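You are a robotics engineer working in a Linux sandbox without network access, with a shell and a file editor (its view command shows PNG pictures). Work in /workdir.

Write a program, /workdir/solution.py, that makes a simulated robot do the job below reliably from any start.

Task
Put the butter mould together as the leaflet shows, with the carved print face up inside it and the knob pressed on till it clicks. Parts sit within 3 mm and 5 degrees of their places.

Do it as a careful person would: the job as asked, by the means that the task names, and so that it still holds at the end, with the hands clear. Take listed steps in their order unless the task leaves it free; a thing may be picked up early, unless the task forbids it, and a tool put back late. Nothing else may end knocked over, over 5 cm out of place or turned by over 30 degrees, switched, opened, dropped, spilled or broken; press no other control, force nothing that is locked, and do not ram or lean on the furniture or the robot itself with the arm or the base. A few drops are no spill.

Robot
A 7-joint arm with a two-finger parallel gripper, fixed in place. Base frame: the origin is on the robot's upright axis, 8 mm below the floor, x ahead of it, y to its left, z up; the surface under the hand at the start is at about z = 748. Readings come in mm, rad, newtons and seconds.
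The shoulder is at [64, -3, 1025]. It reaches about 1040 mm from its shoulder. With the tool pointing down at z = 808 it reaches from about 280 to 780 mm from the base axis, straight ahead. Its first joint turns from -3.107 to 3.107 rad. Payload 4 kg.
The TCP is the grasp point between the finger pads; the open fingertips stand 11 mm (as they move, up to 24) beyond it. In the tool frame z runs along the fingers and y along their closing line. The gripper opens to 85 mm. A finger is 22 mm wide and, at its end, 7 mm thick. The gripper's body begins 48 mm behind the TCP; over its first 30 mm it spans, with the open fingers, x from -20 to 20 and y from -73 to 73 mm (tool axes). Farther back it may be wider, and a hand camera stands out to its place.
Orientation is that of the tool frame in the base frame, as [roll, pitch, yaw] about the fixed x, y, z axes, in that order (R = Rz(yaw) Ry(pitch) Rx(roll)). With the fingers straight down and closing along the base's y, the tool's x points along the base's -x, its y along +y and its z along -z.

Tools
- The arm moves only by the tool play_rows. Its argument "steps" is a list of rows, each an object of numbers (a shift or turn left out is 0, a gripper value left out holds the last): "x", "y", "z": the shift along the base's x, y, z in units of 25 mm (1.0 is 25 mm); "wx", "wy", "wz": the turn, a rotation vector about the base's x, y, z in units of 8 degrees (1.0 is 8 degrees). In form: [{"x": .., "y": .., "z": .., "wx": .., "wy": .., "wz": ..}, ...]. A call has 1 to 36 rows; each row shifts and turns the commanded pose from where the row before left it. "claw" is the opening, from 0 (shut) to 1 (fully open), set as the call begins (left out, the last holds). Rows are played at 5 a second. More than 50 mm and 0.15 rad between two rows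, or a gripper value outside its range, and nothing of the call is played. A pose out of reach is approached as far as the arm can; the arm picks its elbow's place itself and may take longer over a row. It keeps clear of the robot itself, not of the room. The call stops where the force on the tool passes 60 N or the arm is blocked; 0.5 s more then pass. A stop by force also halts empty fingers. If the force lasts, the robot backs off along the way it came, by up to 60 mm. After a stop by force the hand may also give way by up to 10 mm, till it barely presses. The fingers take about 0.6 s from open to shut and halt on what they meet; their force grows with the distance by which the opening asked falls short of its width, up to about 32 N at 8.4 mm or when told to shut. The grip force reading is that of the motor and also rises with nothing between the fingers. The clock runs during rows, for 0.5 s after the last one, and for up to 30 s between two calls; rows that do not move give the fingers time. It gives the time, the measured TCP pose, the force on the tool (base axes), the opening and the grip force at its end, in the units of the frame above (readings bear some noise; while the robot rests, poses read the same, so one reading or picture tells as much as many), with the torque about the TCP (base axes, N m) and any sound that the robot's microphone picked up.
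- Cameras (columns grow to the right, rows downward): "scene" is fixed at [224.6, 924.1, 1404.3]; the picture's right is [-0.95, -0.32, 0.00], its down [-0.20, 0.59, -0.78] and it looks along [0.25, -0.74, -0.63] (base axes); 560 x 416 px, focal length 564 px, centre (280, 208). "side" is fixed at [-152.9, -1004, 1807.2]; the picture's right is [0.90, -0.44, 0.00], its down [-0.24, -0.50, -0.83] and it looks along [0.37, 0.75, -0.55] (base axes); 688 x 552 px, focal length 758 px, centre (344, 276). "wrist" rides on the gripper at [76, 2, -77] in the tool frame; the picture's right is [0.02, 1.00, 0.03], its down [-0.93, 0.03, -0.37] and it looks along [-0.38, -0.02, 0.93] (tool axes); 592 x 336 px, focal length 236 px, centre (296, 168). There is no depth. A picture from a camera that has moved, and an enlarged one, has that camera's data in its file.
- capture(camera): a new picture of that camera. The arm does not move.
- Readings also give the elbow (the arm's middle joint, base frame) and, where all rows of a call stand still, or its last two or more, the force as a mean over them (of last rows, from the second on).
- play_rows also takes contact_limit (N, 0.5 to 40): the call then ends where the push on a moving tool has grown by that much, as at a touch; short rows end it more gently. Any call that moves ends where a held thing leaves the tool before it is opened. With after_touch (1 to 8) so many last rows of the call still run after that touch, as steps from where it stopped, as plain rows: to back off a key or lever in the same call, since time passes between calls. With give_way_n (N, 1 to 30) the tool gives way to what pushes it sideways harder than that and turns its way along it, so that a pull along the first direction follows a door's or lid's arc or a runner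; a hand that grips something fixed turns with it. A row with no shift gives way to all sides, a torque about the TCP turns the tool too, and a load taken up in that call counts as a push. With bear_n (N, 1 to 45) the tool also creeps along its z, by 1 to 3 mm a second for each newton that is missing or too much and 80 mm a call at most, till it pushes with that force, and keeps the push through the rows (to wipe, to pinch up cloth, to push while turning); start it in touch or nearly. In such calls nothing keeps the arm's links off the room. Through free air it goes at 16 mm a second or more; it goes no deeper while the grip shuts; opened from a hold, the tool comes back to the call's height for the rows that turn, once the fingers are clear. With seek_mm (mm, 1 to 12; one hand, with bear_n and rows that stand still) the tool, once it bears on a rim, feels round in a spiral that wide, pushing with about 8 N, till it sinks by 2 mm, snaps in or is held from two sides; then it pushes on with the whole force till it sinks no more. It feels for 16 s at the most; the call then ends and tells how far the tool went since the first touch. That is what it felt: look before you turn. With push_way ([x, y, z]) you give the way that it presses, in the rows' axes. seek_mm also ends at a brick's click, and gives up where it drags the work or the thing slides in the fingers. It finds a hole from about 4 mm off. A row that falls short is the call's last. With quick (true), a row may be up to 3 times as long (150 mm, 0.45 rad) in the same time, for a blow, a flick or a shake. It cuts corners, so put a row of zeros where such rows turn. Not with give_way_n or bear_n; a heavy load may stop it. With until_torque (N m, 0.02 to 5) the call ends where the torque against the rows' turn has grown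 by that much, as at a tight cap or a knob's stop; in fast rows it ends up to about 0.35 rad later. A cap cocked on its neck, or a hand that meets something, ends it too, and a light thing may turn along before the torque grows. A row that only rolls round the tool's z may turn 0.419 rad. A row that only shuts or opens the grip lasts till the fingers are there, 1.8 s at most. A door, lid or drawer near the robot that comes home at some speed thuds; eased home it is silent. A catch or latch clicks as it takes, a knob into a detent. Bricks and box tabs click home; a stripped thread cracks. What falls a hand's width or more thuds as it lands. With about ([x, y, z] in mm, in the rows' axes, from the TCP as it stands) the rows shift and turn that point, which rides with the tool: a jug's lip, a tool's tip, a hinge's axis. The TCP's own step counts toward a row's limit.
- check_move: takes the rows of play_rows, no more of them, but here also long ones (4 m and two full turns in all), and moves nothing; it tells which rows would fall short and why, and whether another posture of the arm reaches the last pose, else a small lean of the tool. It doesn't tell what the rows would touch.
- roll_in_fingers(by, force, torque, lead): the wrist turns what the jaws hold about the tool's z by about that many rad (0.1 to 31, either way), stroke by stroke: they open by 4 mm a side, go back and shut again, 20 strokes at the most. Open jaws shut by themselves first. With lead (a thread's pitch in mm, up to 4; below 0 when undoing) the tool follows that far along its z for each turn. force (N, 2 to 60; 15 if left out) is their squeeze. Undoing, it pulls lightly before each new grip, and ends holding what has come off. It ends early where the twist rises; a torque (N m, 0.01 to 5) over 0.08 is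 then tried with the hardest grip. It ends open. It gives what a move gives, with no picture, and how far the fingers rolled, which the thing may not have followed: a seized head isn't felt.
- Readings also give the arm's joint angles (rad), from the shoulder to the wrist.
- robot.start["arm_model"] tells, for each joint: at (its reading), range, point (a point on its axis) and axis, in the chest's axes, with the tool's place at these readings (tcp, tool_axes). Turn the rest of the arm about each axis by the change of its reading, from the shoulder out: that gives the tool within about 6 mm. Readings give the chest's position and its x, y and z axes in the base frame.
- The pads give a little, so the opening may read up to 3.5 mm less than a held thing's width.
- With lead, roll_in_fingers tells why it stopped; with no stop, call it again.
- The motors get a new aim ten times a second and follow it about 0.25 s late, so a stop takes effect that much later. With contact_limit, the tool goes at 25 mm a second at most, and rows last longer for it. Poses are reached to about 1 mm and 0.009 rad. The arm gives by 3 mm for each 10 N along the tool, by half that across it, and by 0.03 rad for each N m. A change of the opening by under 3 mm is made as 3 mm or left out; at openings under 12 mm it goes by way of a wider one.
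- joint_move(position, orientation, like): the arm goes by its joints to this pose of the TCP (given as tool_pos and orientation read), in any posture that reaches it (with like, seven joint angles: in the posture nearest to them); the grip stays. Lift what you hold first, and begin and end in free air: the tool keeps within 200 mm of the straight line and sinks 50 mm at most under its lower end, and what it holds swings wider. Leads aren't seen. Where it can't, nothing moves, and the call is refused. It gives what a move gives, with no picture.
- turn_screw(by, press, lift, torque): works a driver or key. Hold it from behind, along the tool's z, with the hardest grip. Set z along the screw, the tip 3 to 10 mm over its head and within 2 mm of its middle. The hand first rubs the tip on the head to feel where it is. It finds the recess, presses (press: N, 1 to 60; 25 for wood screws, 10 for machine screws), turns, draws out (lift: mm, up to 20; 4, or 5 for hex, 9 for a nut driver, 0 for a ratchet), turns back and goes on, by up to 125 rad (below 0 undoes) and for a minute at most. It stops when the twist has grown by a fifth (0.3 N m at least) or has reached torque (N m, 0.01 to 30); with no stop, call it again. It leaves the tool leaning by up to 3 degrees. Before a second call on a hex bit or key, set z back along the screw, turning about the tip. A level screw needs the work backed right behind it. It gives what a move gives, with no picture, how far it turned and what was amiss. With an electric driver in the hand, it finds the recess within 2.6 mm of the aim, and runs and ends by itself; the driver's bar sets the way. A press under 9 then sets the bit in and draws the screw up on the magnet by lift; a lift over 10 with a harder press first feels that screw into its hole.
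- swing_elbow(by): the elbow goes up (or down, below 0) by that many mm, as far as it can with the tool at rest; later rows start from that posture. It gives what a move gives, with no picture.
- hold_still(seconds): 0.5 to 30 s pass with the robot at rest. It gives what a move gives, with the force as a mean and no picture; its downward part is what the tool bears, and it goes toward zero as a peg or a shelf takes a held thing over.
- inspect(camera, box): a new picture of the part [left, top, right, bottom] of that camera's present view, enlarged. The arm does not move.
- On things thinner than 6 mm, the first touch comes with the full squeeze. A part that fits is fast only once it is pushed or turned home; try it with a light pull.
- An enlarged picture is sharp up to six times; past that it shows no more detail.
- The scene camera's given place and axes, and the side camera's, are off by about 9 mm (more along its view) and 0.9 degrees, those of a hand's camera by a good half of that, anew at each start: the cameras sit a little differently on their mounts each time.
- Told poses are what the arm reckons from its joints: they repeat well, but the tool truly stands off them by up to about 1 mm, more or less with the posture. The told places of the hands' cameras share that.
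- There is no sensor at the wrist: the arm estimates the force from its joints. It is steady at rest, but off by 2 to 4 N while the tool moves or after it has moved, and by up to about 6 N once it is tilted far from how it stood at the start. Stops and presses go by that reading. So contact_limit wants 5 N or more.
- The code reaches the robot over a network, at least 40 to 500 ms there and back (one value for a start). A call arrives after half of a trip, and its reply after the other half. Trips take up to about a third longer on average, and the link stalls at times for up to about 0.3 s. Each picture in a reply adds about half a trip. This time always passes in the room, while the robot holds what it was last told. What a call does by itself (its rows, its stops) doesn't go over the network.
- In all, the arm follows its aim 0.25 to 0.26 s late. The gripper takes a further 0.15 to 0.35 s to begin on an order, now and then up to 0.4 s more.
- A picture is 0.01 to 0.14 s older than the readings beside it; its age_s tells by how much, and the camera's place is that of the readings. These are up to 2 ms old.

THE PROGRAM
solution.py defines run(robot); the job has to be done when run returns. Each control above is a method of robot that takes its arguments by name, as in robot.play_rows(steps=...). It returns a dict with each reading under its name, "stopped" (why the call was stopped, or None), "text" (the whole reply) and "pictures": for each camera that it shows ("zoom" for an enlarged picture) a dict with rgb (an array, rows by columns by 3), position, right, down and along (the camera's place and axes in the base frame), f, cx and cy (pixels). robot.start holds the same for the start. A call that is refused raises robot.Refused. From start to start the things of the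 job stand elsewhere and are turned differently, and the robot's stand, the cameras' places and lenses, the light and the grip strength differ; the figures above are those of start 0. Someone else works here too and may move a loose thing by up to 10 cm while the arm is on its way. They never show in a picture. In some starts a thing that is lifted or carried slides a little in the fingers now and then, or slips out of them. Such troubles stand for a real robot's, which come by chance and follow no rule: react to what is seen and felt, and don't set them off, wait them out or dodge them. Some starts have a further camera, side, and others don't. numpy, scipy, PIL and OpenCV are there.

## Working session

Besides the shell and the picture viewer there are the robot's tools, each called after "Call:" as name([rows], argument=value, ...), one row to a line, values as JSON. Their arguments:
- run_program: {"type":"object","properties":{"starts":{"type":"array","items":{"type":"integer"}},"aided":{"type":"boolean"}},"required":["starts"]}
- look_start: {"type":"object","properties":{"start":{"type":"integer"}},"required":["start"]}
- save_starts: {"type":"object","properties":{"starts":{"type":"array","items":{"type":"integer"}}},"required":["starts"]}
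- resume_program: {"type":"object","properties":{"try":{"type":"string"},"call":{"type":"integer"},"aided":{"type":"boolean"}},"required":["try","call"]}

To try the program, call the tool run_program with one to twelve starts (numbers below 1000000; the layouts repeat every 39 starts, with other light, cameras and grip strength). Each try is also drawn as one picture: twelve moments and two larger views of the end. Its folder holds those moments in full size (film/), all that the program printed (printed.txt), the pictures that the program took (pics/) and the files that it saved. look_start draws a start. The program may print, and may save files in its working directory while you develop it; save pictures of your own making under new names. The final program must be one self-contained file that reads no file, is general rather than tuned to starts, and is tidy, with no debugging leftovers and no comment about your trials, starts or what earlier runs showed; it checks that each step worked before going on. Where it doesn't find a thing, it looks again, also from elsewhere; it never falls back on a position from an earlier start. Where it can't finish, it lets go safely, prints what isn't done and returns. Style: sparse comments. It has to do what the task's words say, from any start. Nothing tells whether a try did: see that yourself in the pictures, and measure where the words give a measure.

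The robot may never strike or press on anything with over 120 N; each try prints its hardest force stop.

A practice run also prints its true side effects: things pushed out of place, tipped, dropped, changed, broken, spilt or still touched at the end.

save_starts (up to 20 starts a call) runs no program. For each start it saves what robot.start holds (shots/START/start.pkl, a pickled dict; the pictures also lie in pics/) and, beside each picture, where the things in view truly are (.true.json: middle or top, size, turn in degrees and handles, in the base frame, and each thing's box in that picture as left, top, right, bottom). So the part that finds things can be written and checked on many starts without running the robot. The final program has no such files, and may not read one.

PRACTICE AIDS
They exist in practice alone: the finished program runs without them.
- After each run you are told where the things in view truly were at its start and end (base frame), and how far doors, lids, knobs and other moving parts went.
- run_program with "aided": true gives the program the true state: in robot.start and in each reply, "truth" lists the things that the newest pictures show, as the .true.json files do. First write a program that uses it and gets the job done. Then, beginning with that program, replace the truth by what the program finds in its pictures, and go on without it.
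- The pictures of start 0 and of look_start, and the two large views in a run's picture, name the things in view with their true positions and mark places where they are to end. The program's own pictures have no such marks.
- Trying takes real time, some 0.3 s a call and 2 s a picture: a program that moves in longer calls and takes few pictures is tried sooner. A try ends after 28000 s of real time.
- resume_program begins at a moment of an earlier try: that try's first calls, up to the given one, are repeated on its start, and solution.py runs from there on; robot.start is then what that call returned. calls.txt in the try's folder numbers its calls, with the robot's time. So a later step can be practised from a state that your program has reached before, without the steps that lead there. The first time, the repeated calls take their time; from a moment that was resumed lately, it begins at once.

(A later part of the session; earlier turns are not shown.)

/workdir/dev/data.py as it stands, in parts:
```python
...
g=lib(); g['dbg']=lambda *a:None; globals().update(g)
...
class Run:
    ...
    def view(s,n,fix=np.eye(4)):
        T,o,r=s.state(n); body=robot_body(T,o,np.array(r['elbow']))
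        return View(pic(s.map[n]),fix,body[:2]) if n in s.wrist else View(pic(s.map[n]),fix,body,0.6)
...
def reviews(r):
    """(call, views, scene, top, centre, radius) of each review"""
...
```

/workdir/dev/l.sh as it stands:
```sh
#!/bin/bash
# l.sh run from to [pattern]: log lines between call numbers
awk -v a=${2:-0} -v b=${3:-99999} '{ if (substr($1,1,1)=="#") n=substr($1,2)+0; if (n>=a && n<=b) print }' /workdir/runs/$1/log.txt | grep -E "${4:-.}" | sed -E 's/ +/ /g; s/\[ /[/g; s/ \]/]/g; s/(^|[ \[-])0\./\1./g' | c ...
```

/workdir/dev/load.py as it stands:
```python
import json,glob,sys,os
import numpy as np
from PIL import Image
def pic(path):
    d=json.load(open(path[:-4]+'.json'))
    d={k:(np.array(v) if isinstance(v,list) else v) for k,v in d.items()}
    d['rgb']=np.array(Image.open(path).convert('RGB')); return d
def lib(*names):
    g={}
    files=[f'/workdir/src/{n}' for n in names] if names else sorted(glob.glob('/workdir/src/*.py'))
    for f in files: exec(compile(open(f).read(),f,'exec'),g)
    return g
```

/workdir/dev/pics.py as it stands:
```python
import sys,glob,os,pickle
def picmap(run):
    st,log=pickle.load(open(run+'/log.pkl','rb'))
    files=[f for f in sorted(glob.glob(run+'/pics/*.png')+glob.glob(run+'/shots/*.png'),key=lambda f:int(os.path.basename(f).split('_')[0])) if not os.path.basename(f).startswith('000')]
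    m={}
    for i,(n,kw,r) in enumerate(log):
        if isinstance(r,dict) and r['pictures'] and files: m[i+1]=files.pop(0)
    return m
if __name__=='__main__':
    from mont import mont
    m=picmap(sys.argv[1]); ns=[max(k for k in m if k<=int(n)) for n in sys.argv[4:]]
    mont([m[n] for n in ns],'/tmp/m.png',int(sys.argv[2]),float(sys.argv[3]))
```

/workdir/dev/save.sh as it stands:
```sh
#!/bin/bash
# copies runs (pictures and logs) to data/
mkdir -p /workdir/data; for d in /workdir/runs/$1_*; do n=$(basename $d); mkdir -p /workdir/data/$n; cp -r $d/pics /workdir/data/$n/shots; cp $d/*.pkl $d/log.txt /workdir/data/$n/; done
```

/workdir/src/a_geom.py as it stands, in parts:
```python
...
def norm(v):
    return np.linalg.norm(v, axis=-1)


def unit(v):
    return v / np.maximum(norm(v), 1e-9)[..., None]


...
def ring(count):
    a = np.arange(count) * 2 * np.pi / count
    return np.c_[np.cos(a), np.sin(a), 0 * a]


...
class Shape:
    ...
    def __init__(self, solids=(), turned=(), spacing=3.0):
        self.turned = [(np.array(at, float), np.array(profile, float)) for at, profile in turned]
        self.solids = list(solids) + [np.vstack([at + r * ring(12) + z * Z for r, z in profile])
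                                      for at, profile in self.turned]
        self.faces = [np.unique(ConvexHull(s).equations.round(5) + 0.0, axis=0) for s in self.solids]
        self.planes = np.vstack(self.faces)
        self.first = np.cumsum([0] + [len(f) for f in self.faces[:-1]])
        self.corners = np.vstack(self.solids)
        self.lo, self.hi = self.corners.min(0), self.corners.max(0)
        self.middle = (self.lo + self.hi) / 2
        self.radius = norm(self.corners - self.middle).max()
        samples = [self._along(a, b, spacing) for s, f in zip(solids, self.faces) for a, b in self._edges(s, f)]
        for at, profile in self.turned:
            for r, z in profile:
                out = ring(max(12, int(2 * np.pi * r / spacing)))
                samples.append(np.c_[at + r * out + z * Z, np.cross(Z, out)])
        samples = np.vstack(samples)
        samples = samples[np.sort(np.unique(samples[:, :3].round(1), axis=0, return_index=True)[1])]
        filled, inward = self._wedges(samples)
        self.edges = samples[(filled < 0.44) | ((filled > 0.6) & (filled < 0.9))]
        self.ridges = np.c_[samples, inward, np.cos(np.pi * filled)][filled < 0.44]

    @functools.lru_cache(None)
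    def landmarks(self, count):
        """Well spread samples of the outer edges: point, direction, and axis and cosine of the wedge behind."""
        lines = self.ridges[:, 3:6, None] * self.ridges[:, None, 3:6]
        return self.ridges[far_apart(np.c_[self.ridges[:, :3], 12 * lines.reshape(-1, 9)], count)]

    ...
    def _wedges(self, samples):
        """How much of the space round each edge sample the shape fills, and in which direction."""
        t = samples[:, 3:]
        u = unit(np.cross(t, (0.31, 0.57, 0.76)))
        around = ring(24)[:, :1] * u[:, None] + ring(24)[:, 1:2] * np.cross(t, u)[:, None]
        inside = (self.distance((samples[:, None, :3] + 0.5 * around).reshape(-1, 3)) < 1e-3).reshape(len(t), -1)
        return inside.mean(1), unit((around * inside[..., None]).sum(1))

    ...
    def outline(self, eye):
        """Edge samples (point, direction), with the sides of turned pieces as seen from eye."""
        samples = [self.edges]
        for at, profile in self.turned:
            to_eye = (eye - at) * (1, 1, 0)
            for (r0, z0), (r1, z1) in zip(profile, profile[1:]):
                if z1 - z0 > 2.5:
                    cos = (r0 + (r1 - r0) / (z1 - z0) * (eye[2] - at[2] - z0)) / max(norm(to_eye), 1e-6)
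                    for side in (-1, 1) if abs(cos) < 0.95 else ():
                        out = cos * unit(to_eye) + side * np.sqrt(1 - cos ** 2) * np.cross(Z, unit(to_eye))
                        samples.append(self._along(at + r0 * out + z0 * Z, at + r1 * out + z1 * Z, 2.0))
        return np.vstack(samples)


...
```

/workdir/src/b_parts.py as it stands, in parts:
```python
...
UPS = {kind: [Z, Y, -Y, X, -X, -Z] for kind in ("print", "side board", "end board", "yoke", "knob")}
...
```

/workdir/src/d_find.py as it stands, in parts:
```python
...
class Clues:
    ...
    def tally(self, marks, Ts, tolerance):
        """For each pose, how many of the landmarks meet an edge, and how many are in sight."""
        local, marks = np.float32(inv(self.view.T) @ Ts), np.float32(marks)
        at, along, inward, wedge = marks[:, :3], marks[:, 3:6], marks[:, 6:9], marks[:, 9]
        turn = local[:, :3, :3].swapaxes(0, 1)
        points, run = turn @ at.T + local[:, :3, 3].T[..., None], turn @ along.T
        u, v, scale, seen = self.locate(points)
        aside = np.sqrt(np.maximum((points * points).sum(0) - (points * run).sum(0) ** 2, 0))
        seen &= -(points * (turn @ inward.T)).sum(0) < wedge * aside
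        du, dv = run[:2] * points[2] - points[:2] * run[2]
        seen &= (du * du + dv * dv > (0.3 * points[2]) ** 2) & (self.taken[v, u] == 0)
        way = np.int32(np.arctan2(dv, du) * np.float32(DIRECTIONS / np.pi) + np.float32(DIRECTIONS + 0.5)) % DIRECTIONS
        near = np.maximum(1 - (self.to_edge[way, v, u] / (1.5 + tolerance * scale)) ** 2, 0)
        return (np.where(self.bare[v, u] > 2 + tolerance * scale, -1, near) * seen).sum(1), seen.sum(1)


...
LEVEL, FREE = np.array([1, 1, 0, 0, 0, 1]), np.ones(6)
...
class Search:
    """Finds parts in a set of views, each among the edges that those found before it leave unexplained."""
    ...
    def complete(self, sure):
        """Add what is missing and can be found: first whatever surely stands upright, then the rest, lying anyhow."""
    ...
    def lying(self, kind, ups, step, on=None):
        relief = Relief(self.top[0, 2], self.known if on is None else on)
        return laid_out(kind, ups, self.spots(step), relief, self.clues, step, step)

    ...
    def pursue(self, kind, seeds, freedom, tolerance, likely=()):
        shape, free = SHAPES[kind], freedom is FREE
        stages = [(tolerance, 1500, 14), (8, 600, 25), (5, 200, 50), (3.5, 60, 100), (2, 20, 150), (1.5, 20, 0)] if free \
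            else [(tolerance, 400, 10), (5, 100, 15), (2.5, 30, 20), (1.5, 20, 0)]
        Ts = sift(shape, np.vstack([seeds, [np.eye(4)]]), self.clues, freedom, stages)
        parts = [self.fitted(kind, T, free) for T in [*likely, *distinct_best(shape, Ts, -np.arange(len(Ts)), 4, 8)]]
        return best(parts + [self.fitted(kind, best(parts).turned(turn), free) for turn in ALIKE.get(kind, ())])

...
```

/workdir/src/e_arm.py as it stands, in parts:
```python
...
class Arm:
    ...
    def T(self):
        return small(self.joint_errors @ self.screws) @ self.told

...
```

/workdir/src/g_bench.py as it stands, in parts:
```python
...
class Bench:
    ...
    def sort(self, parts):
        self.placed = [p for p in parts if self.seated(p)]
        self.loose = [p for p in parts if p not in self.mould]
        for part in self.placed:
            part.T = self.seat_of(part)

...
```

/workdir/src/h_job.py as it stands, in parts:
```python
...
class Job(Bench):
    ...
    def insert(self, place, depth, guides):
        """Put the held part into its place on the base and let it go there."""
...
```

View /tmp/m.png

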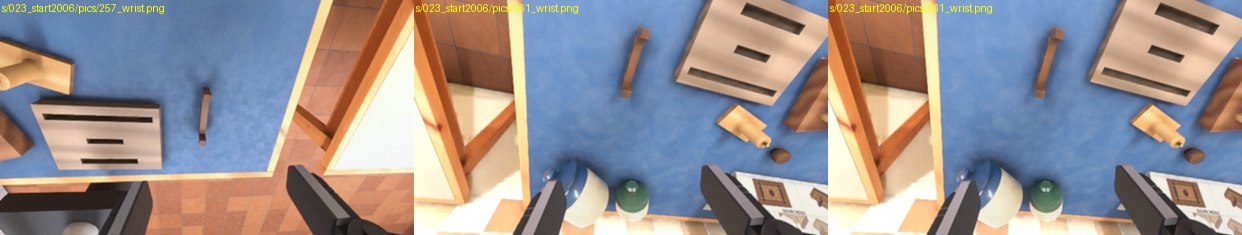

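Call:
run_program(starts=[2004,2008,2009,2010,2011,2012,2013,2014])

```text
start 2004: the program ran to its end; ended at 1352 s after 614 calls; force stops 0; side effects: none; picture: runs/024_start2004/film.png
truly, at the start (base frame, mm): mould base middle [468.0, 96.0, 760.0], turned -81.0 degrees; carved print middle [641.0, 177.0, 746.0], turned 107.0 degrees; side board middle [600.0, 358.0, 782.0], turned 71.0 degrees; end board middle [548.0, 376.0, 777.0], turned 71.0 degrees; dark yoke middle [369.0, 250.0, 762.0], turned -125.0 degrees; side board middle [556.0, -214.0, 782.0], turned -107.0 degrees; end board middle [503.0, -199.0, 777.0], turned 73.0 degrees; dark yoke middle [336.0, -98.0, 762.0], turned 142.0 degrees; butter plunger middle [616.0, -3.0, 782.0], turned 77.0 degrees; plunger knob middle [715.0, 292.0, 754.0], turned 10.0 degrees; draining block middle [503.0, -199.0, 749.0], turned -107.0 degrees
truly, at the end (base frame, mm): mould base middle [468.0, 96.0, 760.0], turned -81.0 degrees; carved print middle [468.0, 96.0, 782.0], turned -81.0 degrees; side board middle [503.0, 102.0, 799.0], turned 99.0 degrees; end board middle [477.0, 36.0, 804.0], turned 9.0 degrees; dark yoke middle [480.0, 17.0, 826.0], turned -171.0 degrees; side board middle [432.0, 91.0, 799.0], turned -81.0 degrees; end board middle [458.0, 157.0, 804.0], turned -171.0 degrees; dark yoke middle [455.0, 176.0, 826.0], turned -172.0 degrees; butter plunger middle [468.0, 97.0, 834.0], turned 98.0 degrees; plunger knob middle [468.0, 97.0, 882.0], turned 3.0 degrees; draining block middle [548.0, 376.0, 749.0], turned -109.0 degrees

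#62 161s MISHAP
Looking again: the side board didn't lie well in the fingers.
#91 243s MISHAP
#116 309s travel FAIL [13.5 90.4 52.5] [0.006 0.028 0.61 ] STOP F [0.5, 1.4, -0.3] op 0.0 [('stopped in row 32', 'the held thing left the tool; the co
Looking again: the side board slipped out of the fingers.
#116 309s MISHAP
Looking again: the side board slipped out of the fingers.
#141 382s MISHAP
Looking again: the end board slipped out of the fingers.
#350 794s MISHAP
#411 907s travel FAIL [ 3.7  2.7 16. ] [-0.084  0.484  0.006]  F [2.0, 1.0, -0.9] op 11.9 [('out of reach, approached as far as the arm can', 'row 2 (
Looking again: the arm didn't get where it was sent.
#411 907s MISHAP
Looking again: the end board slipped out of the fingers.
#445 1014s MISHAP
Looking again: the end board didn't lie well in the fingers.
#471 1078s MISHAP
The butter mould is assembled and the knob has clicked.
cpu 166 s

start 2008: the program ran to its end; ended at 886 s after 432 calls; force stops 0; side effects: none; picture: runs/024_start2008/film.png
truly, at the start (base frame, mm): mould base middle [535.0, 19.0, 754.0], turned -100.0 degrees; carved print middle [707.0, 104.0, 740.0], turned -81.0 degrees; side board middle [543.0, 311.0, 776.0], turned 91.0 degrees; end board middle [488.0, 310.0, 771.0], turned 91.0 degrees; dark yoke middle [433.0, 309.0, 764.0], turned 91.0 degrees; side board middle [534.0, -281.0, 776.0], turned -112.0 degrees; end board middle [483.0, -261.0, 771.0], turned -113.0 degrees; dark yoke middle [385.0, -122.0, 755.0], turned -106.0 degrees; butter plunger middle [701.0, -269.0, 775.0], turned 146.0 degrees; plunger knob middle [649.0, -37.0, 748.0], turned -3.0 degrees; draining block middle [483.0, -261.0, 743.0], turned -112.0 degrees; draining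 block middle [488.0, 310.0, 743.0], turned -89.0 degrees
truly, at the end (base frame, mm): mould base middle [535.0, 19.0, 754.0], turned -100.0 degrees; carved print middle [535.0, 20.0, 776.0], turned 80.0 degrees; side board middle [570.0, 12.0, 793.0], turned 80.0 degrees; end board middle [524.0, -41.0, 798.0], turned -10.0 degrees; dark yoke middle [520.0, -61.0, 819.0], turned -10.0 degrees; side board middle [499.0, 25.0, 793.0], turned -100.0 degrees; end board middle [546.0, 79.0, 798.0], turned -10.0 degrees; dark yoke middle [549.0, 98.0, 819.0], turned -10.0 degrees; butter plunger middle [536.0, 19.0, 827.0], turned -100.0 degrees; plunger knob middle [678.0, 11.0, 753.0], turned -9.0 degrees; leaflet middle [899.0, 21.0, 864.0], turned -83.0 degrees; draining block middle [483.0, -261.0, 743.0], turned -112.0 degrees; draining block middle [488.0, 310.0, 743.0], turned -89.0 degrees
Looking again: the fingers missed the print.
#39 110s MISHAP
Looking again: the end board slipped out of the fingers.
#169 319s MISHAP
Looking again: the knob slipped out of the fingers.
#287 525s MISHAP
Looking again: the knob isn't where it was.
#303 568s MISHAP
Looking again: the knob isn't where it was.
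#318 605s MISHAP
Looking again: the fingers missed the knob.
#337 651s MISHAP
Looking again: the knob isn't where it was.
#352 692s MISHAP
Looking again: the knob isn't where it was.
#366 728s MISHAP
Looking again: the knob isn't where it was.
#380 762s MISHAP
Looking again: the fingers missed the knob.
#398 807s MISHAP
Looking again: the knob isn't where it was.
#414 844s MISHAP
Looking again: the knob isn't where it was.
#428 879s MISHAP
Stopped because the knob isn't where it was. Not done: placing the knob, pressing the knob on.
cpu 111 s

start 2009: the program ran to its end; ended at 1412 s after 803 calls; force stops 0; side effects: none; picture: runs/024_start2009/film.png
truly, at the start (base frame, mm): mould base middle [563.0, 4.0, 755.0], turned -91.0 degrees; carved print middle [736.0, 181.0, 741.0], turned 6.0 degrees; side board middle [599.0, 329.0, 777.0], turned 81.0 degrees; end board middle [545.0, 338.0, 772.0], turned 81.0 degrees; dark yoke middle [438.0, 68.0, 757.0], turned -66.0 degrees; side board middle [600.0, -299.0, 777.0], turned -96.0 degrees; end board middle [546.0, -293.0, 772.0], turned 84.0 degrees; dark yoke middle [491.0, -288.0, 766.0], turned 84.0 degrees; butter plunger middle [760.0, -202.0, 777.0], turned -129.0 degrees; plunger knob middle [431.0, -30.0, 749.0], turned -12.0 degrees; draining block middle [546.0, -293.0, 744.0], turned -96.0 degrees; leaflet middle [933.0, -100.0, 866.0], turned -93.0 degrees
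truly, at the end (base frame, mm): mould base middle [562.0, 20.0, 755.0], turned -92.0 degrees; carved print middle [562.0, 20.0, 777.0], turned 88.0 degrees; side board middle [526.0, 21.0, 794.0], turned -92.0 degrees; end board middle [561.0, -41.0, 799.0], turned -2.0 degrees; dark yoke middle [565.0, 101.0, 821.0], turned -2.0 degrees; side board middle [599.0, 19.0, 794.0], turned 88.0 degrees; end board middle [565.0, 81.0, 799.0], turned 178.0 degrees; dark yoke middle [560.0, -61.0, 821.0], turned 178.0 degrees; butter plunger middle [564.0, 20.0, 829.0], turned 88.0 degrees; plunger knob middle [564.0, 20.0, 877.0], turned 48.0 degrees; draining block middle [545.0, 338.0, 744.0], turned -99.0 degrees
Looking again: the side board slipped out of the fingers.
#63 136s MISHAP
Looking again: there was no room to take the side board.
#103 221s MISHAP
Looking again: there was no room to take the side board.
#119 257s MISHAP
Looking again: the side board slipped out of the fingers.
#142 311s MISHAP
Looking again: the side board slipped out of the fingers.
#176 384s MISHAP
Looking again: the side board slipped out of the fingers.
#203 438s MISHAP
Looking again: the side board slipped out of the fingers.
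#233 502s MISHAP
Looking again: the side board isn't where it was.
#282 592s MISHAP
Looking again: the side board doesn't go into its place.
#438 820s MISHAP
Looking again: the print doesn't go into its place.
#554 1009s MISHAP
The butter mould is assembled and the knob has clicked.
cpu 197 s

start 2010: the program ran to its end; ended at 1103 s after 566 calls; force stops 0; side effects: none; picture: runs/024_start2010/film.png
truly, at the start (base frame, mm): mould base middle [591.0, 196.0, 761.0], turned 80.0 degrees; carved print middle [763.0, 114.0, 747.0], turned -115.0 degrees; side board middle [770.0, 485.0, 783.0], turned 80.0 degrees; end board middle [716.0, 494.0, 778.0], turned 80.0 degrees; dark yoke middle [533.0, 497.0, 762.0], turned 100.0 degrees; side board middle [636.0, -105.0, 783.0], turned -91.0 degrees; end board middle [581.0, -104.0, 778.0], turned 89.0 degrees; dark yoke middle [464.0, -42.0, 762.0], turned 92.0 degrees; butter plunger middle [738.0, -101.0, 782.0], turned 101.0 degrees; plunger knob middle [446.0, 199.0, 755.0], turned -9.0 degrees; draining block middle [581.0, -104.0, 750.0], turned -91.0 degrees
truly, at the end (base frame, mm): mould base middle [591.0, 196.0, 761.0], turned 80.0 degrees; carved print middle [590.0, 196.0, 783.0], turned -100.0 degrees; side board middle [556.0, 201.0, 800.0], turned -100.0 degrees; end board middle [602.0, 256.0, 805.0], turned -10.0 degrees; dark yoke middle [578.0, 116.0, 826.0], turned -10.0 degrees; side board middle [627.0, 189.0, 800.0], turned 80.0 degrees; end board middle [581.0, 135.0, 805.0], turned 170.0 degrees; dark yoke middle [605.0, 275.0, 826.0], turned 170.0 degrees; butter plunger middle [592.0, 196.0, 834.0], turned -100.0 degrees; plunger knob middle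 [592.0, 196.0, 883.0], turned -32.0 degrees
slipped out of the fingers.
#125 267s MISHAP
Looking again: there was no room to take the side board.
#175 376s MISHAP
Looking again: there was no room to take the side board.
#192 416s MISHAP
Looking again: the side board didn't lie well in the fingers.
#218 471s MISHAP
Looking again: the side board slipped out of the fingers.
#242 526s MISHAP
Looking again: the side board slipped out of the fingers.
#270 589s MISHAP
#346 721s travel FAIL [ 1.1  7.4 -0.4] [ 0.015 -0.005  0.004]  F [2.1, 13.9, 10.2] op 12.2  [0.625, 1.126, 0.344, 0.792, 0.065, 1.506, 0.965]
Looking again: the arm didn't get where it was sent.
#346 721s MISHAP
#347 726s travel FAIL [ -0.  -12.4  -7.8] [-0.011  0.005 -0.002]  F [-1.1, -0.2, -0.8] op 12.2  [0.949, 0.977, 0.33, 1.176, 0.079, 1.332, 0.831]
Looking again: the arm didn't reach a free spot.
#351 735s MISHAP
The butter mould is assembled and the knob has clicked.
cpu 142 s

start 2011: the program ran to its end; ended at 857 s after 430 calls; force stops 0; side effects: none; picture: runs/024_start2011/film.png
truly, at the start (base frame, mm): mould base middle [510.0, 154.0, 768.0], turned -88.0 degrees; carved print middle [619.0, 401.0, 754.0], turned -113.0 degrees; side board middle [523.0, 498.0, 790.0], turned 97.0 degrees; end board middle [468.0, 492.0, 785.0], turned 97.0 degrees; dark yoke middle [365.0, 253.0, 769.0], turned 101.0 degrees; side board middle [503.0, -118.0, 790.0], turned -99.0 degrees; end board middle [449.0, -110.0, 785.0], turned 81.0 degrees; dark yoke middle [364.0, 121.0, 769.0], turned 99.0 degrees; butter plunger middle [652.0, -95.0, 789.0], turned -72.0 degrees; plunger knob middle [663.0, 137.0, 762.0], turned 101.0 degrees; draining block middle [468.0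, 492.0, 757.0], turned -83.0 degrees; leaflet middle [857.0, 134.0, 879.0], turned -100.0 degrees
truly, at the end (base frame, mm): mould base middle [510.0, 154.0, 768.0], turned -88.0 degrees; carved print middle [510.0, 154.0, 790.0], turned 92.0 degrees; side board middle [475.0, 153.0, 807.0], turned -88.0 degrees; end board middle [513.0, 93.0, 812.0], turned 2.0 degrees; dark yoke middle [514.0, 73.0, 834.0], turned 2.0 degrees; side board middle [547.0, 155.0, 807.0], turned 92.0 degrees; end board middle [509.0, 215.0, 812.0], turned -178.0 degrees; dark yoke middle [508.0, 235.0, 834.0], turned 2.0 degrees; butter plunger middle [512.0, 155.0, 841.0], turned -88.0 degrees; plunger knob middle [512.0, 155.0, 890.0], turned 105.0 degrees; draining block middle [448.0, -110.0, 757.0], turned -99.0 degrees; draining block middle [468.0, 492.0, 757.0], turned -83.0 degrees
Looking again: the side board slipped out of the fingers.
#60 142s MISHAP
Looking again: the yoke slipped out of the fingers.
#196 391s MISHAP
Looking again: the yoke slipped out of the fingers.
#221 444s MISHAP
#288 567s travel FAIL [ 100.  -177.4    7.4] [-0.001 -0.019  0.193] STOP F [0.4, -0.7, 0.9] op 0.0 [('stopped in row 5', 'the held thing left the tool
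Looking again: the plunger slipped out of the fingers.
#288 567s MISHAP
#310 617s travel FAIL [  74.7 -134.4   16.8] [-0.001 -0.021  0.162] STOP F [0.3, -1.5, -1.4] op 0.0 [('stopped in row 6', 'the held thing left the too
Looking again: the plunger slipped out of the fingers.
#310 617s MISHAP
The butter mould is assembled and the knob has clicked.
cpu 112 s

start 2012: the program ran to its end; ended at 973 s after 540 calls; force stops 0; side effects: none; picture: runs/024_start2012/film.png
truly, at the start (base frame, mm): mould base middle [499.0, 136.0, 756.0], turned -93.0 degrees; carved print middle [613.0, 363.0, 742.0], turned 83.0 degrees; side board middle [472.0, 421.0, 778.0], turned 91.0 degrees; end board middle [417.0, 420.0, 773.0], turned 91.0 degrees; dark yoke middle [346.0, 165.0, 757.0], turned -133.0 degrees; side board middle [535.0, -135.0, 778.0], turned -96.0 degrees; end board middle [481.0, -129.0, 773.0], turned 84.0 degrees; dark yoke middle [369.0, -125.0, 757.0], turned -106.0 degrees; butter plunger middle [702.0, -163.0, 777.0], turned -32.0 degrees; plunger knob middle [640.0, -43.0, 750.0], turned 164.0 degrees; draining block middle [417.0, 420.0, 745.0], turned -89.0 degrees; draining block middle [481.0, -129.0, 745.0], turned -96.0 degrees; leaflet middle [838.0, 192.0, 866.0], turned -78.0 degrees
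truly, at the end (base frame, mm): mould base middle [499.0, 136.0, 756.0], turned -93.0 degrees; carved print middle [499.0, 136.0, 778.0], turned 87.0 degrees; side board middle [536.0, 134.0, 795.0], turned 87.0 degrees; end board middle [497.0, 75.0, 800.0], turned -3.0 degrees; dark yoke middle [496.0, 55.0, 821.0], turned 177.0 degrees; side board middle [463.0, 137.0, 795.0], turned -93.0 degrees; end board middle [503.0, 197.0, 800.0], turned 177.0 degrees; dark yoke middle [504.0, 216.0, 821.0], turned -3.0 degrees; butter plunger middle [501.0, 136.0, 829.0], turned -93.0 degrees; plunger knob middle [501.0, 136.0, 878.0], turned -169.0 degrees; draining block middle [481.0, -129.0, 745.0], turned -96.0 degrees; leaflet middle [838.0, 192.0, 866.0], turned -78.0 degrees
Looking again: the print slipped out of the fingers.
#40 110s MISHAP
Looking again: the print slipped out of the fingers.
#69 172s MISHAP
Looking again: the side board slipped out of the fingers.
#146 305s MISHAP
Looking again: the side board doesn't go into its place.
#299 553s MISHAP
Looking again: the side board slipped out of the fingers.
#343 635s MISHAP
The butter mould is assembled and the knob has clicked.
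cpu 126 s

start 2013: the program ran to its end; ended at 811 s after 371 calls; force stops 0; side effects: none; picture: runs/024_start2013/film.png
truly, at the start (base frame, mm): mould base middle [560.0, 116.0, 769.0], turned -85.0 degrees; carved print middle [733.0, 93.0, 755.0], turned 89.0 degrees; side board middle [630.0, 464.0, 791.0], turned 102.0 degrees; end board middle [576.0, 453.0, 786.0], turned 102.0 degrees; dark yoke middle [737.0, 231.0, 770.0], turned 40.0 degrees; side board middle [570.0, -173.0, 791.0], turned -83.0 degrees; end board middle [515.0, -179.0, 786.0], turned -85.0 degrees; dark yoke middle [413.0, 83.0, 770.0], turned 62.0 degrees; butter plunger middle [688.0, -151.0, 790.0], turned -118.0 degrees; plunger knob middle [744.0, 327.0, 763.0], turned -57.0 degrees; draining block middle [515.0, -179.0, 758.0], turned -83.0 degrees
truly, at the end (base frame, mm): mould base middle [560.0, 116.0, 769.0], turned -85.0 degrees; carved print middle [560.0, 116.0, 791.0], turned 95.0 degrees; side board middle [525.0, 113.0, 808.0], turned -85.0 degrees; end board middle [555.0, 177.0, 813.0], turned 5.0 degrees; dark yoke middle [554.0, 197.0, 834.0], turned 5.0 degrees; side board middle [597.0, 119.0, 808.0], turned 95.0 degrees; end board middle [566.0, 56.0, 813.0], turned 5.0 degrees; dark yoke middle [568.0, 35.0, 834.0], turned 5.0 degrees; butter plunger middle [562.0, 116.0, 842.0], turned -85.0 degrees; plunger knob middle [562.0, 116.0, 891.0], turned -66.0 degrees; draining block middle [576.0, 453.0, 758.0], turned -78.0 degrees
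Looking again: the side board slipped out of the fingers.
#64 158s MISHAP
Looking again: the end board slipped out of the fingers.
#135 302s MISHAP
Looking again: the end board slipped out of the fingers.
#160 362s MISHAP
Looking again: the end board slipped out of the fingers.
#185 433s MISHAP
#210 493s travel FAIL [-55.5 203.4   1.8] [-0.004  0.002  0.35 ] STOP F [-1.8, -0.6, 0.6] op 0.0 [('stopped in row 4', 'the held thing left the tool; 
Looking again: the end board slipped out of the fingers.
#210 493s MISHAP
The butter mould is assembled and the knob has clicked.
cpu 95 s

start 2014: the program ran to its end; ended at 1607 s after 746 calls; force stops 0; side effects: none; picture: runs/024_start2014/film.png
truly, at the start (base frame, mm): mould base middle [481.0, 88.0, 769.0], turned -81.0 degrees; carved print middle [678.0, 138.0, 755.0], turned -77.0 degrees; side board middle [573.0, 388.0, 791.0], turned 86.0 degrees; end board middle [518.0, 392.0, 786.0], turned 86.0 degrees; dark yoke middle [350.0, 235.0, 770.0], turned -81.0 degrees; side board middle [508.0, -228.0, 791.0], turned -84.0 degrees; end board middle [453.0, -234.0, 786.0], turned 96.0 degrees; dark yoke middle [319.0, -117.0, 770.0], turned -69.0 degrees; butter plunger middle [643.0, -121.0, 790.0], turned -87.0 degrees; plunger knob middle [335.0, 29.0, 763.0], turned 159.0 degrees; draining block middle [518.0, 392.0, 758.0], turned -94.0 degrees
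truly, at the end (base frame, mm): mould base middle [481.0, 88.0, 769.0], turned -81.0 degrees; carved print middle [481.0, 88.0, 791.0], turned 99.0 degrees; side board middle [446.0, 82.0, 808.0], turned -81.0 degrees; end board middle [492.0, 27.0, 813.0], turned 9.0 degrees; dark yoke middle [495.0, 7.0, 835.0], turned 9.0 degrees; side board middle [517.0, 93.0, 808.0], turned 99.0 degrees; end board middle [472.0, 148.0, 813.0], turned -171.0 degrees; dark yoke middle [469.0, 167.0, 835.0], turned 9.0 degrees; butter plunger middle [483.0, 88.0, 842.0], turned -81.0 degrees; plunger knob middle [483.0, 88.0, 891.0], turned 99.0 degrees; draining block middle [454.0, -234.0, 758.0], turned -84.0 degrees
Looking again: the side board slipped out of the fingers.
#59 154s MISHAP
Looking again: the side board slipped out of the fingers.
#115 291s MISHAP
Looking again: the end board slipped out of the fingers.
#205 479s MISHAP
Looking again: the yoke slipped out of the fingers.
#318 704s MISHAP
Looking again: there was no room to take the yoke.
#339 770s MISHAP
Looking again: there was no room to take the yoke.
#373 855s MISHAP
#537 1179s travel FAIL [-0.4  0.1 -0.2] [-0.006  0.001 -0.   ] STOP F [0.6, 0.7, -0.6] op 0.0 [('stopped in row 2', 'the held thing left the tool; the
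Looking again: the yoke slipped out of the fingers.
#537 1179s MISHAP
The butter mould is assembled and the knob has clicked.
cpu 212 s
```

```bash
cd /workdir && dev/save.sh 024; W=150 dev/l.sh 024_start2008 280 355 "knob|DROP|shut|down"; python3 dev/pics.py runs/024_start2008 3 0.7 295 297 302 303 333 334
```

```text
#280 515s down [-.2 .6 -.6] [-.001 -.001 .005] F [.5, .6, -.1] op 56.1 
#281 517s shut [-.1 .6 -.3] [-.001 -.001 .005] F [.5, .5, -.2] op 41.2 
#285 522s DROP knob [649. -36. 808.] 1 8
Looking again: the knob slipped out of the fingers.
#300 553s upright knob [652. 1. 748.] .69
#300 553s level knob [652. 1. 748.] .69 [. . 1.]
#300 553s tilted knob [651. 3. 749.] .7 [-.282 .4 .872]
#303 568s look knob [-.016 -1.006 .378 . -. .] .36 lean 7.1 .81
Looking again: the knob isn't where it was.
#315 594s reviewed knob [.198 -.129 .198 . . .] .7 98.5
#318 605s look knob [.106 -.887 .306 . -. -.] .36 lean 7.22 .81
Looking again: the knob isn't where it was.
#331 633s reviewed knob [-.277 .047 .025 . . .] .71 98.65
#334 643s look knob [.657 -.557 .222 -.001 -.001 -.046] .4 lean 7.39 .81
#336 649s down [.2 . .6] [-. -.006 .005] F [1.5, -.6, .4] op 56.4 
#337 651s shut [.2 -.2 .5] [-. -.006 .003] F [1.6, -.6, .5] op 32.5 
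Looking again: the fingers missed the knob.
#349 678s reviewed knob [.789 2.185 -.186 -. -. -.] .15 98.46
#349 678s upright knob [697. 5. 747.] .74
#349 678s level knob [697. 5. 747.] .74 [. . 1.]
#349 678s tilted knob [698. 6. 747.] .71 [-.192 -.08 .978]
#352 692s look knob [-.766 3.233 .94 . -. -.] .34 lean 7.11 .81
Looking again: the knob isn't where it was.
```

View /tmp/m.png

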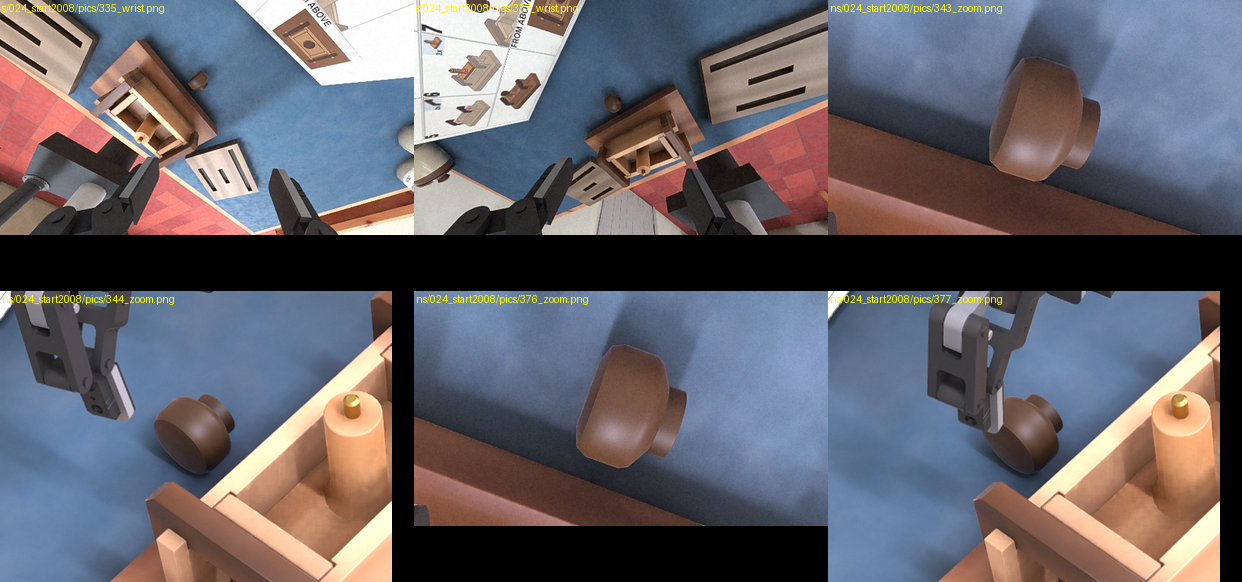

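```bash
cd /workdir && cat > /tmp/k1.py <<'E'
import sys; sys.path.insert(0,'/workdir/dev')
from data import *
g['dbg']=lambda *a:print(*a)
r=Run('024_start2008'); R=[x for x in reviews(r) if x[0]>=300]
sfix=[k for k in r.keep if k[1]=='grip'][0][6]
n,ns,fix,scene,top,centre,radius=R[0]
for views in ([r.view(m,fix) for m in ns],[r.view(302,fix),r.view(303,sfix),r.view(333,fix)]):
    S=Search(views,scene,top,np.array([652,1,748.]),70)
    for up in UPS['knob']:
        p=S.pursue('knob',S.lying('knob',[up],8),LEVEL,8); print(up,p.middle,p.T[:3,2],round(p.score,2))
    S.complete(0.8)
E
python3 /tmp/k1.py; W=140 dev/l.sh 024_start2009 60 125 "DROP|Looking|tilted|drag|touch|goal|look|tracked"; python3 dev/pics.py runs/024_start2009 3 0.7 76 114 130
```

```text
[0. 0. 1.] [652.324   1.149 748.079] [-0. -0.  1.] 0.69
[0. 1. 0.] [651.717  -1.806 752.627] [0.149 0.989 0.   ] 0.66
[-0. -1. -0.] [651.725  -1.8   752.634] [0.153 0.988 0.   ] 0.66
[1. 0. 0.] [651.71   -1.803 752.666] [0.159 0.987 0.   ] 0.66
[-1. -0. -0.] [651.718  -1.791 752.64 ] [0.158 0.987 0.   ] 0.66
[-0. -0. -1.] [652.38    1.295 748.702] [-0. -0.  1.] 0.66
upright knob [652.   1. 748.] 0.6883521970565898
level knob [652.   1. 748.] 0.6914391896079111 [0. 0. 1.]
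tilted knob [577.  30. 783.] -1.2058481918835522 [-0.016 -0.862 -0.506]
[0. 0. 1.] [653.806   0.185 748.02 ] [-0.  0.  1.] 0.31
[0. 1. 0.] [653.976  -1.847 752.648] [0.162 0.987 0.   ] 0.57
[-0. -1. -0.] [653.985  -1.848 752.646] [0.162 0.987 0.   ] 0.57
[1. 0. 0.] [653.964  -1.854 752.636] [0.162 0.987 0.   ] 0.56
[-1. -0. -0.] [653.943  -1.838 752.628] [0.163 0.987 0.   ] 0.57
[-0. -0. -1.] [643.98   -4.196 746.57 ] [ 0. -0. -1.] 0.21
upright knob [654.   0. 748.] 0.30988590715383496
level knob [654.   0. 748.] 0.3139857059918488 [ 0. -0.  1.]
tilted knob [622.  -4. 749.] 0.07865224669430043 [-0.039  0.86   0.508]
#60 130s goal 0 2 .09 [-. . 1.] [598.977 3.638 759.303]
#61 133s DROP side board [598. 299. 813.] 2 13
Looking again: the side board slipped out of the fingers.
#74 158s tracked [.359 .079 .171 -. . .001] .91 100.46
#74 158s tilted side board [571. 305. 776.] .75 [-.035 -.842 .538]
#77 178s look side board [-.221 -.383 .251 .002 -.001 .] .9 lean .19 .43
#83 187s goal 0 2 .1 [-. . 1.] [599.337 3.748 759.472]
#99 211s drag side board [-. -20. .]
#102 220s touch [1.1 .7 1.4] [.004 -.005 -.001] F [.1, -2.5, 6.1] op .0 
#103 221s dragged [1.8 2.4 3.8] [.008 -.006 -.001] F [2.3, 1.6, 4.8] op .0 
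Looking again: there was no room to take the side board.
#115 245s tracked [-.037 -.333 -.002 -. . -.002] .91 97.68
#115 245s drag side board [-7.765 -28.978 .]
#118 255s touch [1.2 .9 4.5] [.005 -. .003] STOP F [.5, .1, 1.3] op .0 
#119 257s dragged [1. 1.5 -.5] [.006 -.002 .001] F [.3, -.2, -.7] op .0 
Looking again: there was no room to take the side board.
```

View /tmp/m.png

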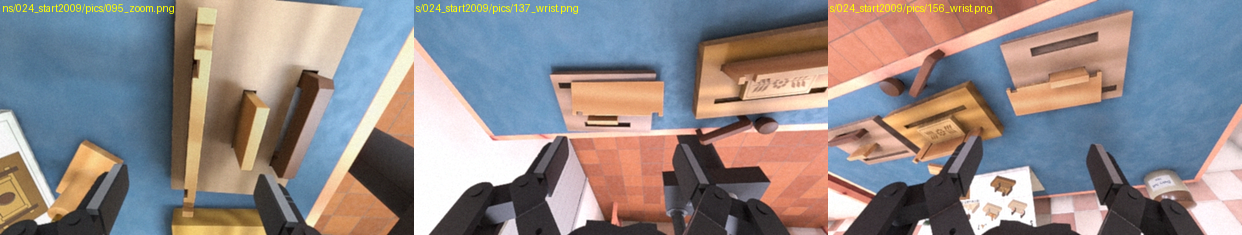

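```bash
cd /workdir && python3 - <<'E'
import sys,re; sys.path.insert(0,'dev'); from sub import sub
sub('a','''        for at, profile in self.turned:
            for r, z in profile:
                out = ring(max(12, int(2 * np.pi * r / spacing)))
                samples.append(np.c_[at + r * out + z * Z, np.cross(Z, out)])
        samples = np.vstack(samples)
        samples = samples[np.sort(np.unique(samples[:, :3].round(1), axis=0, return_index=True)[1])]
        filled, inward = self._wedges(samples)
        self.edges = samples[(filled < 0.44) | ((filled > 0.6) & (filled < 0.9))]
        self.ridges = np.c_[samples, inward, np.cos(np.pi * filled)][filled < 0.44]
''','''        self.shoulders = []
        for at, profile in self.turned:
            normals = unit(np.diff(np.vstack([profile[0] * (0, 1), profile, profile[-1] * (0, 1)]), axis=0))[:, ::-1] * (1, -1)
            for (r, z), pair in zip(profile, zip(normals, normals[1:])):
                out = ring(max(12, int(2 * np.pi * r / spacing)))
                circle = np.c_[at + r * out + z * Z, np.cross(Z, out)]
                if np.dot(*pair) > 0.76:
                    self.shoulders.append((circle, np.array([a * out + b * Z for a, b in pair])))
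                else:
                    samples.append(circle)
        samples = np.vstack(samples)
        samples = samples[np.sort(np.unique(samples[:, :3].round(1), axis=0, return_index=True)[1])]
        filled, inward = self._wedges(samples)
        self.edges = samples[(filled < 0.44) | ((filled > 0.6) & (filled < 0.9))]
        self.ridges = np.vstack([np.c_[samples, inward, np.cos(np.pi * filled), -np.ones(len(filled))][filled < 0.44]]
                                + [np.c_[circle, -unit(a + b), np.outer(norm(a - b) / 2 + 0.1, (1, -1))]
                                   for circle, (a, b) in self.shoulders])
''')
sub('a','''        """Well spread samples of the outer edges: point, direction, and axis and cosine of the wedge behind."""''',
'''        """Well spread samples of the outer edges: point, direction, way inward, and its cosines with the views that show it."""''')
sub('a','''        """Edge samples (point, direction), with the sides of turned pieces as seen from eye."""
        samples = [self.edges]
''','''        """Edge samples (point, direction), with the sides and round shoulders of turned pieces as seen from eye."""
        samples = [self.edges] + [circle[((eye - circle[:, :3]) * normals).sum(2).prod(0) < 0] for circle, normals in self.shoulders]
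''')
sub('a','if z1 - z0 > 2.5:','if z1 - z0 > 1.8:')
sub('d','''        at, along, inward, wedge = marks[:, :3], marks[:, 3:6], marks[:, 6:9], marks[:, 9]
''','''        at, along, inward, most, least = marks[:, :3], marks[:, 3:6], marks[:, 6:9], marks[:, 9], marks[:, 10]
''')
sub('d','''        seen &= -(points * (turn @ inward.T)).sum(0) < wedge * aside
''','''        behind = -(points * (turn @ inward.T)).sum(0)
        seen &= (behind < most * aside) & (behind >= least * aside)
''')
E
python3 /tmp/k1.py
```

```text
[0. 0. 1.] [652.253   1.096 748.197] [-0. -0.  1.] 0.7
[0. 1. 0.] [651.63   -1.828 752.481] [0.154 0.988 0.   ] 0.74
[-0. -1. -0.] [651.626  -1.833 752.49 ] [ 0.159  0.987 -0.   ] 0.74
[1. 0. 0.] [651.618  -1.836 752.476] [ 0.153  0.988 -0.   ] 0.74
[-1. -0. -0.] [651.623  -1.829 752.482] [0.155 0.988 0.   ] 0.74
[-0. -0. -1.] [652.283   1.14  748.861] [-0. -0.  1.] 0.69
upright knob [652.   1. 748.] 0.6981149561327729
level knob [652.  -2. 752.] 0.7412823929380243 [-0.  1.  0.]
tilted knob [653.   1. 749.] 0.6761500028047592 [-0.053  0.016  0.998]
[0. 0. 1.] [653.663   0.384 748.262] [-0. -0.  1.] 0.34
[0. 1. 0.] [654.025  -1.848 752.665] [0.16  0.987 0.   ] 0.72
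[-0. -1. -0.] [654.005  -1.85  752.648] [0.161 0.987 0.   ] 0.73
[1. 0. 0.] [654.009  -1.85  752.656] [0.161 0.987 0.   ] 0.72
[-1. -0. -0.] [653.996  -1.844 752.645] [0.162 0.987 0.   ] 0.73
[-0. -0. -1.] [653.686   0.393 748.472] [ 0. -0.  1.] 0.33
upright knob [654.   0. 748.] 0.33907714520741616
level knob [654.  -2. 753.] 0.7330394195726132 [-1.  0.  0.]
tilted knob [620.   9. 771.] 0.07502400833103828 [ 0.697  0.527 -0.486]
```

```bash
cd /workdir && W=140 dev/l.sh 024_start2009 230 600 "DROP|Looking|tilted|drag|touch|goal|look|tracked|mould|lower|placed|reviewed (print|side)" | head -70
```

```text
#230 494s goal 16 1 10.09 [1. . .] [765. 100. 830.169]
#231 499s DROP side board [734. 129. 824.] 10 22
Looking again: the side board slipped out of the fingers.
#245 524s tracked [-.032 -.15 -.086 . . -.001] .9 107.48
#245 524s reviewed print [.007 .507 -.502 -.004 -.004 .002] .91 30.63
#245 524s reviewed side board [-.715 .042 -.717 .007 .008 -.004] .79 108.73
#245 524s known 2 placed; missing []
#254 548s look side board [.296 -.455 -1.001 .002 . .001] .92 lean 44.73 12.88
#260 557s goal 11 1 10.15 [1. . .] [765. 60. 830.169]
#272 575s lower [-.5 .4 .8] [.007 .001 -.002] F [-2.6, -1.9, 5.9] op 70.0 
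#282 592s look side board [-72.833 1.276 .11 -. -.001 -3.139] .11 lean 44.79 4.31
Looking again: the side board isn't where it was.
#295 620s tracked [-.076 .055 .008 . . -.] .9 103.3
#295 620s reviewed print [.012 .479 -.367 -.003 -.005 .002] .89 32.83
#295 620s reviewed side board [-1.049 .03 -.452 .007 .013 -.003] .81 111.89
#295 620s reviewed side board [.765 1.728 -.074 -3.141 -.005 -.] .14 147.75
#295 620s known 2 placed; missing []
#301 638s look side board [.522 .586 -.85 -. .002 .] .89 lean 45.26 12.94
#307 647s goal 27 1 10.15 [-1. . .] [707.5 230.311 830.169]
#321 668s lower [. -. -1.] [.001 -.002 .002] F [-.8, -1.6, 2.9] op 70.0 
#332 686s look side board [-1.707 1.357 -.093 . .002 .012] .9 lean 52.61 4.28
#338 695s goal 0 1 1.26 [.001 -.002 1.] [527.311 4.665 759.324]
#345 705s mould [-.602 -.213 -.375 -. -. .] .88 [.104 .096 -.035 . -. .] .89
#353 716s lower [-.3 -.6 5.] [.003 -.005 -.] STOP F [-.8, -2.1, 1.4] op 12.1 
#360 723s lower [.4 -.3 6.2] [-.002 -.001 -.004] STOP F [-.2, -.8, .1] op 12.1 
#370 736s lower [-. -1. 3.5] [. -.003 -.005] STOP F [1.2, -2.1, 1.7] op 12.1 
#386 753s mould [-1.196 -.337 -.316 . -. -.003] .88 [.087 .427 -.048 . -. .002] .89
#389 758s lower [.3 -1.1 6.3] [-.002 -.002 -.003] STOP F [1.3, -2.3, -.1] op 12.1 
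#396 766s lower [. -.6 6.7] [.005 -.004 -.004] STOP F [.5, -2.3, .3] op 12.1 
#406 778s lower [. -1.9 3.4] [.006 -.004 -.007] STOP F [.9, -3.3, 2.3] op 12.1 
#422 797s mould [-2.141 2.063 -.368 -. -. -.006] .51 [.069 -.002 .001 -. . -.] .65
#425 803s lower [.2 .7 2.9] [-.013 -. -.004] STOP F [-.7, -.8, -.1] op 12.1 
Looking again: the side board doesn't go into its place.
#453 845s lower [.3 -.2 -.3] [.001 -.005 .003] F [.8, -2.4, 3.2] op 12.1 
#467 872s tracked [-2.418 2.488 -.441 . -. -.006] .55 121.26
#467 872s reviewed print [.085 -.211 -.597 .002 .011 .001] .55 54.84
#467 872s reviewed side board [.058 -.074 69.994 -3.139 .092 -.017] .4 136.55
#467 872s tilted side board [597. 18. 793.] .8 [.002 -.006 1.]
#467 872s tilted print [561. 20. 776.] .78 [.003 -.01 -1.]
#467 872s known 0 placed; missing []
#470 897s look side board [-.33 -.122 .356 . .002 -.003] .88 lean .45 .37
#483 921s lower [-.2 -.3 -1.2] [-.005 -. -.] F [-.2, -1.1, 3.8] op 12.1 
#489 932s look print [.033 -.07 -.144 -. . -.] .92 lean .48 .6
#495 941s goal 0 2 .09 [-.001 .002 1.] [560.9 6.351 768.811]
#499 944s mould [.36 .004 .155 . . -.001] .72 [.003 -.061 .079 . . .] .72
#503 950s lower [.7 -.1 7.] [-.006 -.006 .002] STOP F [-.4, -2.4, 1.1] op 57.6 
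#519 966s mould [.089 .034 .055 . . .] .8 [.02 .691 .016 . . -.] .8
#522 971s lower [.8 .7 7.2] [-.004 -.006 -.] STOP F [.7, -1.5, 1.4] op 57.6 
#538 988s mould [.133 1.094 .161 . . -.] .82 [.02 .508 .076 . . .] .82
#541 992s lower [.1 .8 6.9] [-.005 -.006 .002] STOP F [.6, -3.1, 1.2] op 57.6 
Looking again: the print doesn't go into its place.
#564 1024s lower [.3 -.4 -.8] [-. .005 -.003] F [2.0, -2.2, 4.4] op 57.6 
#577 1052s tracked [.528 13.548 .319 .001 -.002 -.] .91 182.02
#577 1052s known 0 placed; missing []
#580 1060s look print [.258 .039 -.334 . . -.002] .82 lean .14 .51
#586 1069s goal 0 2 .09 [. -. 1.] [561.359 19.858 769.13]
#590 1074s mould [-.288 -.231 -.045 -. . -.001] .89 [. .131 -.004 -.001 .001 .] .89
#597 1083s lower [-.2 .2 -.4] [.001 -.003 .001] F [-.5, -3.6, 5.1] op 57.6 
```

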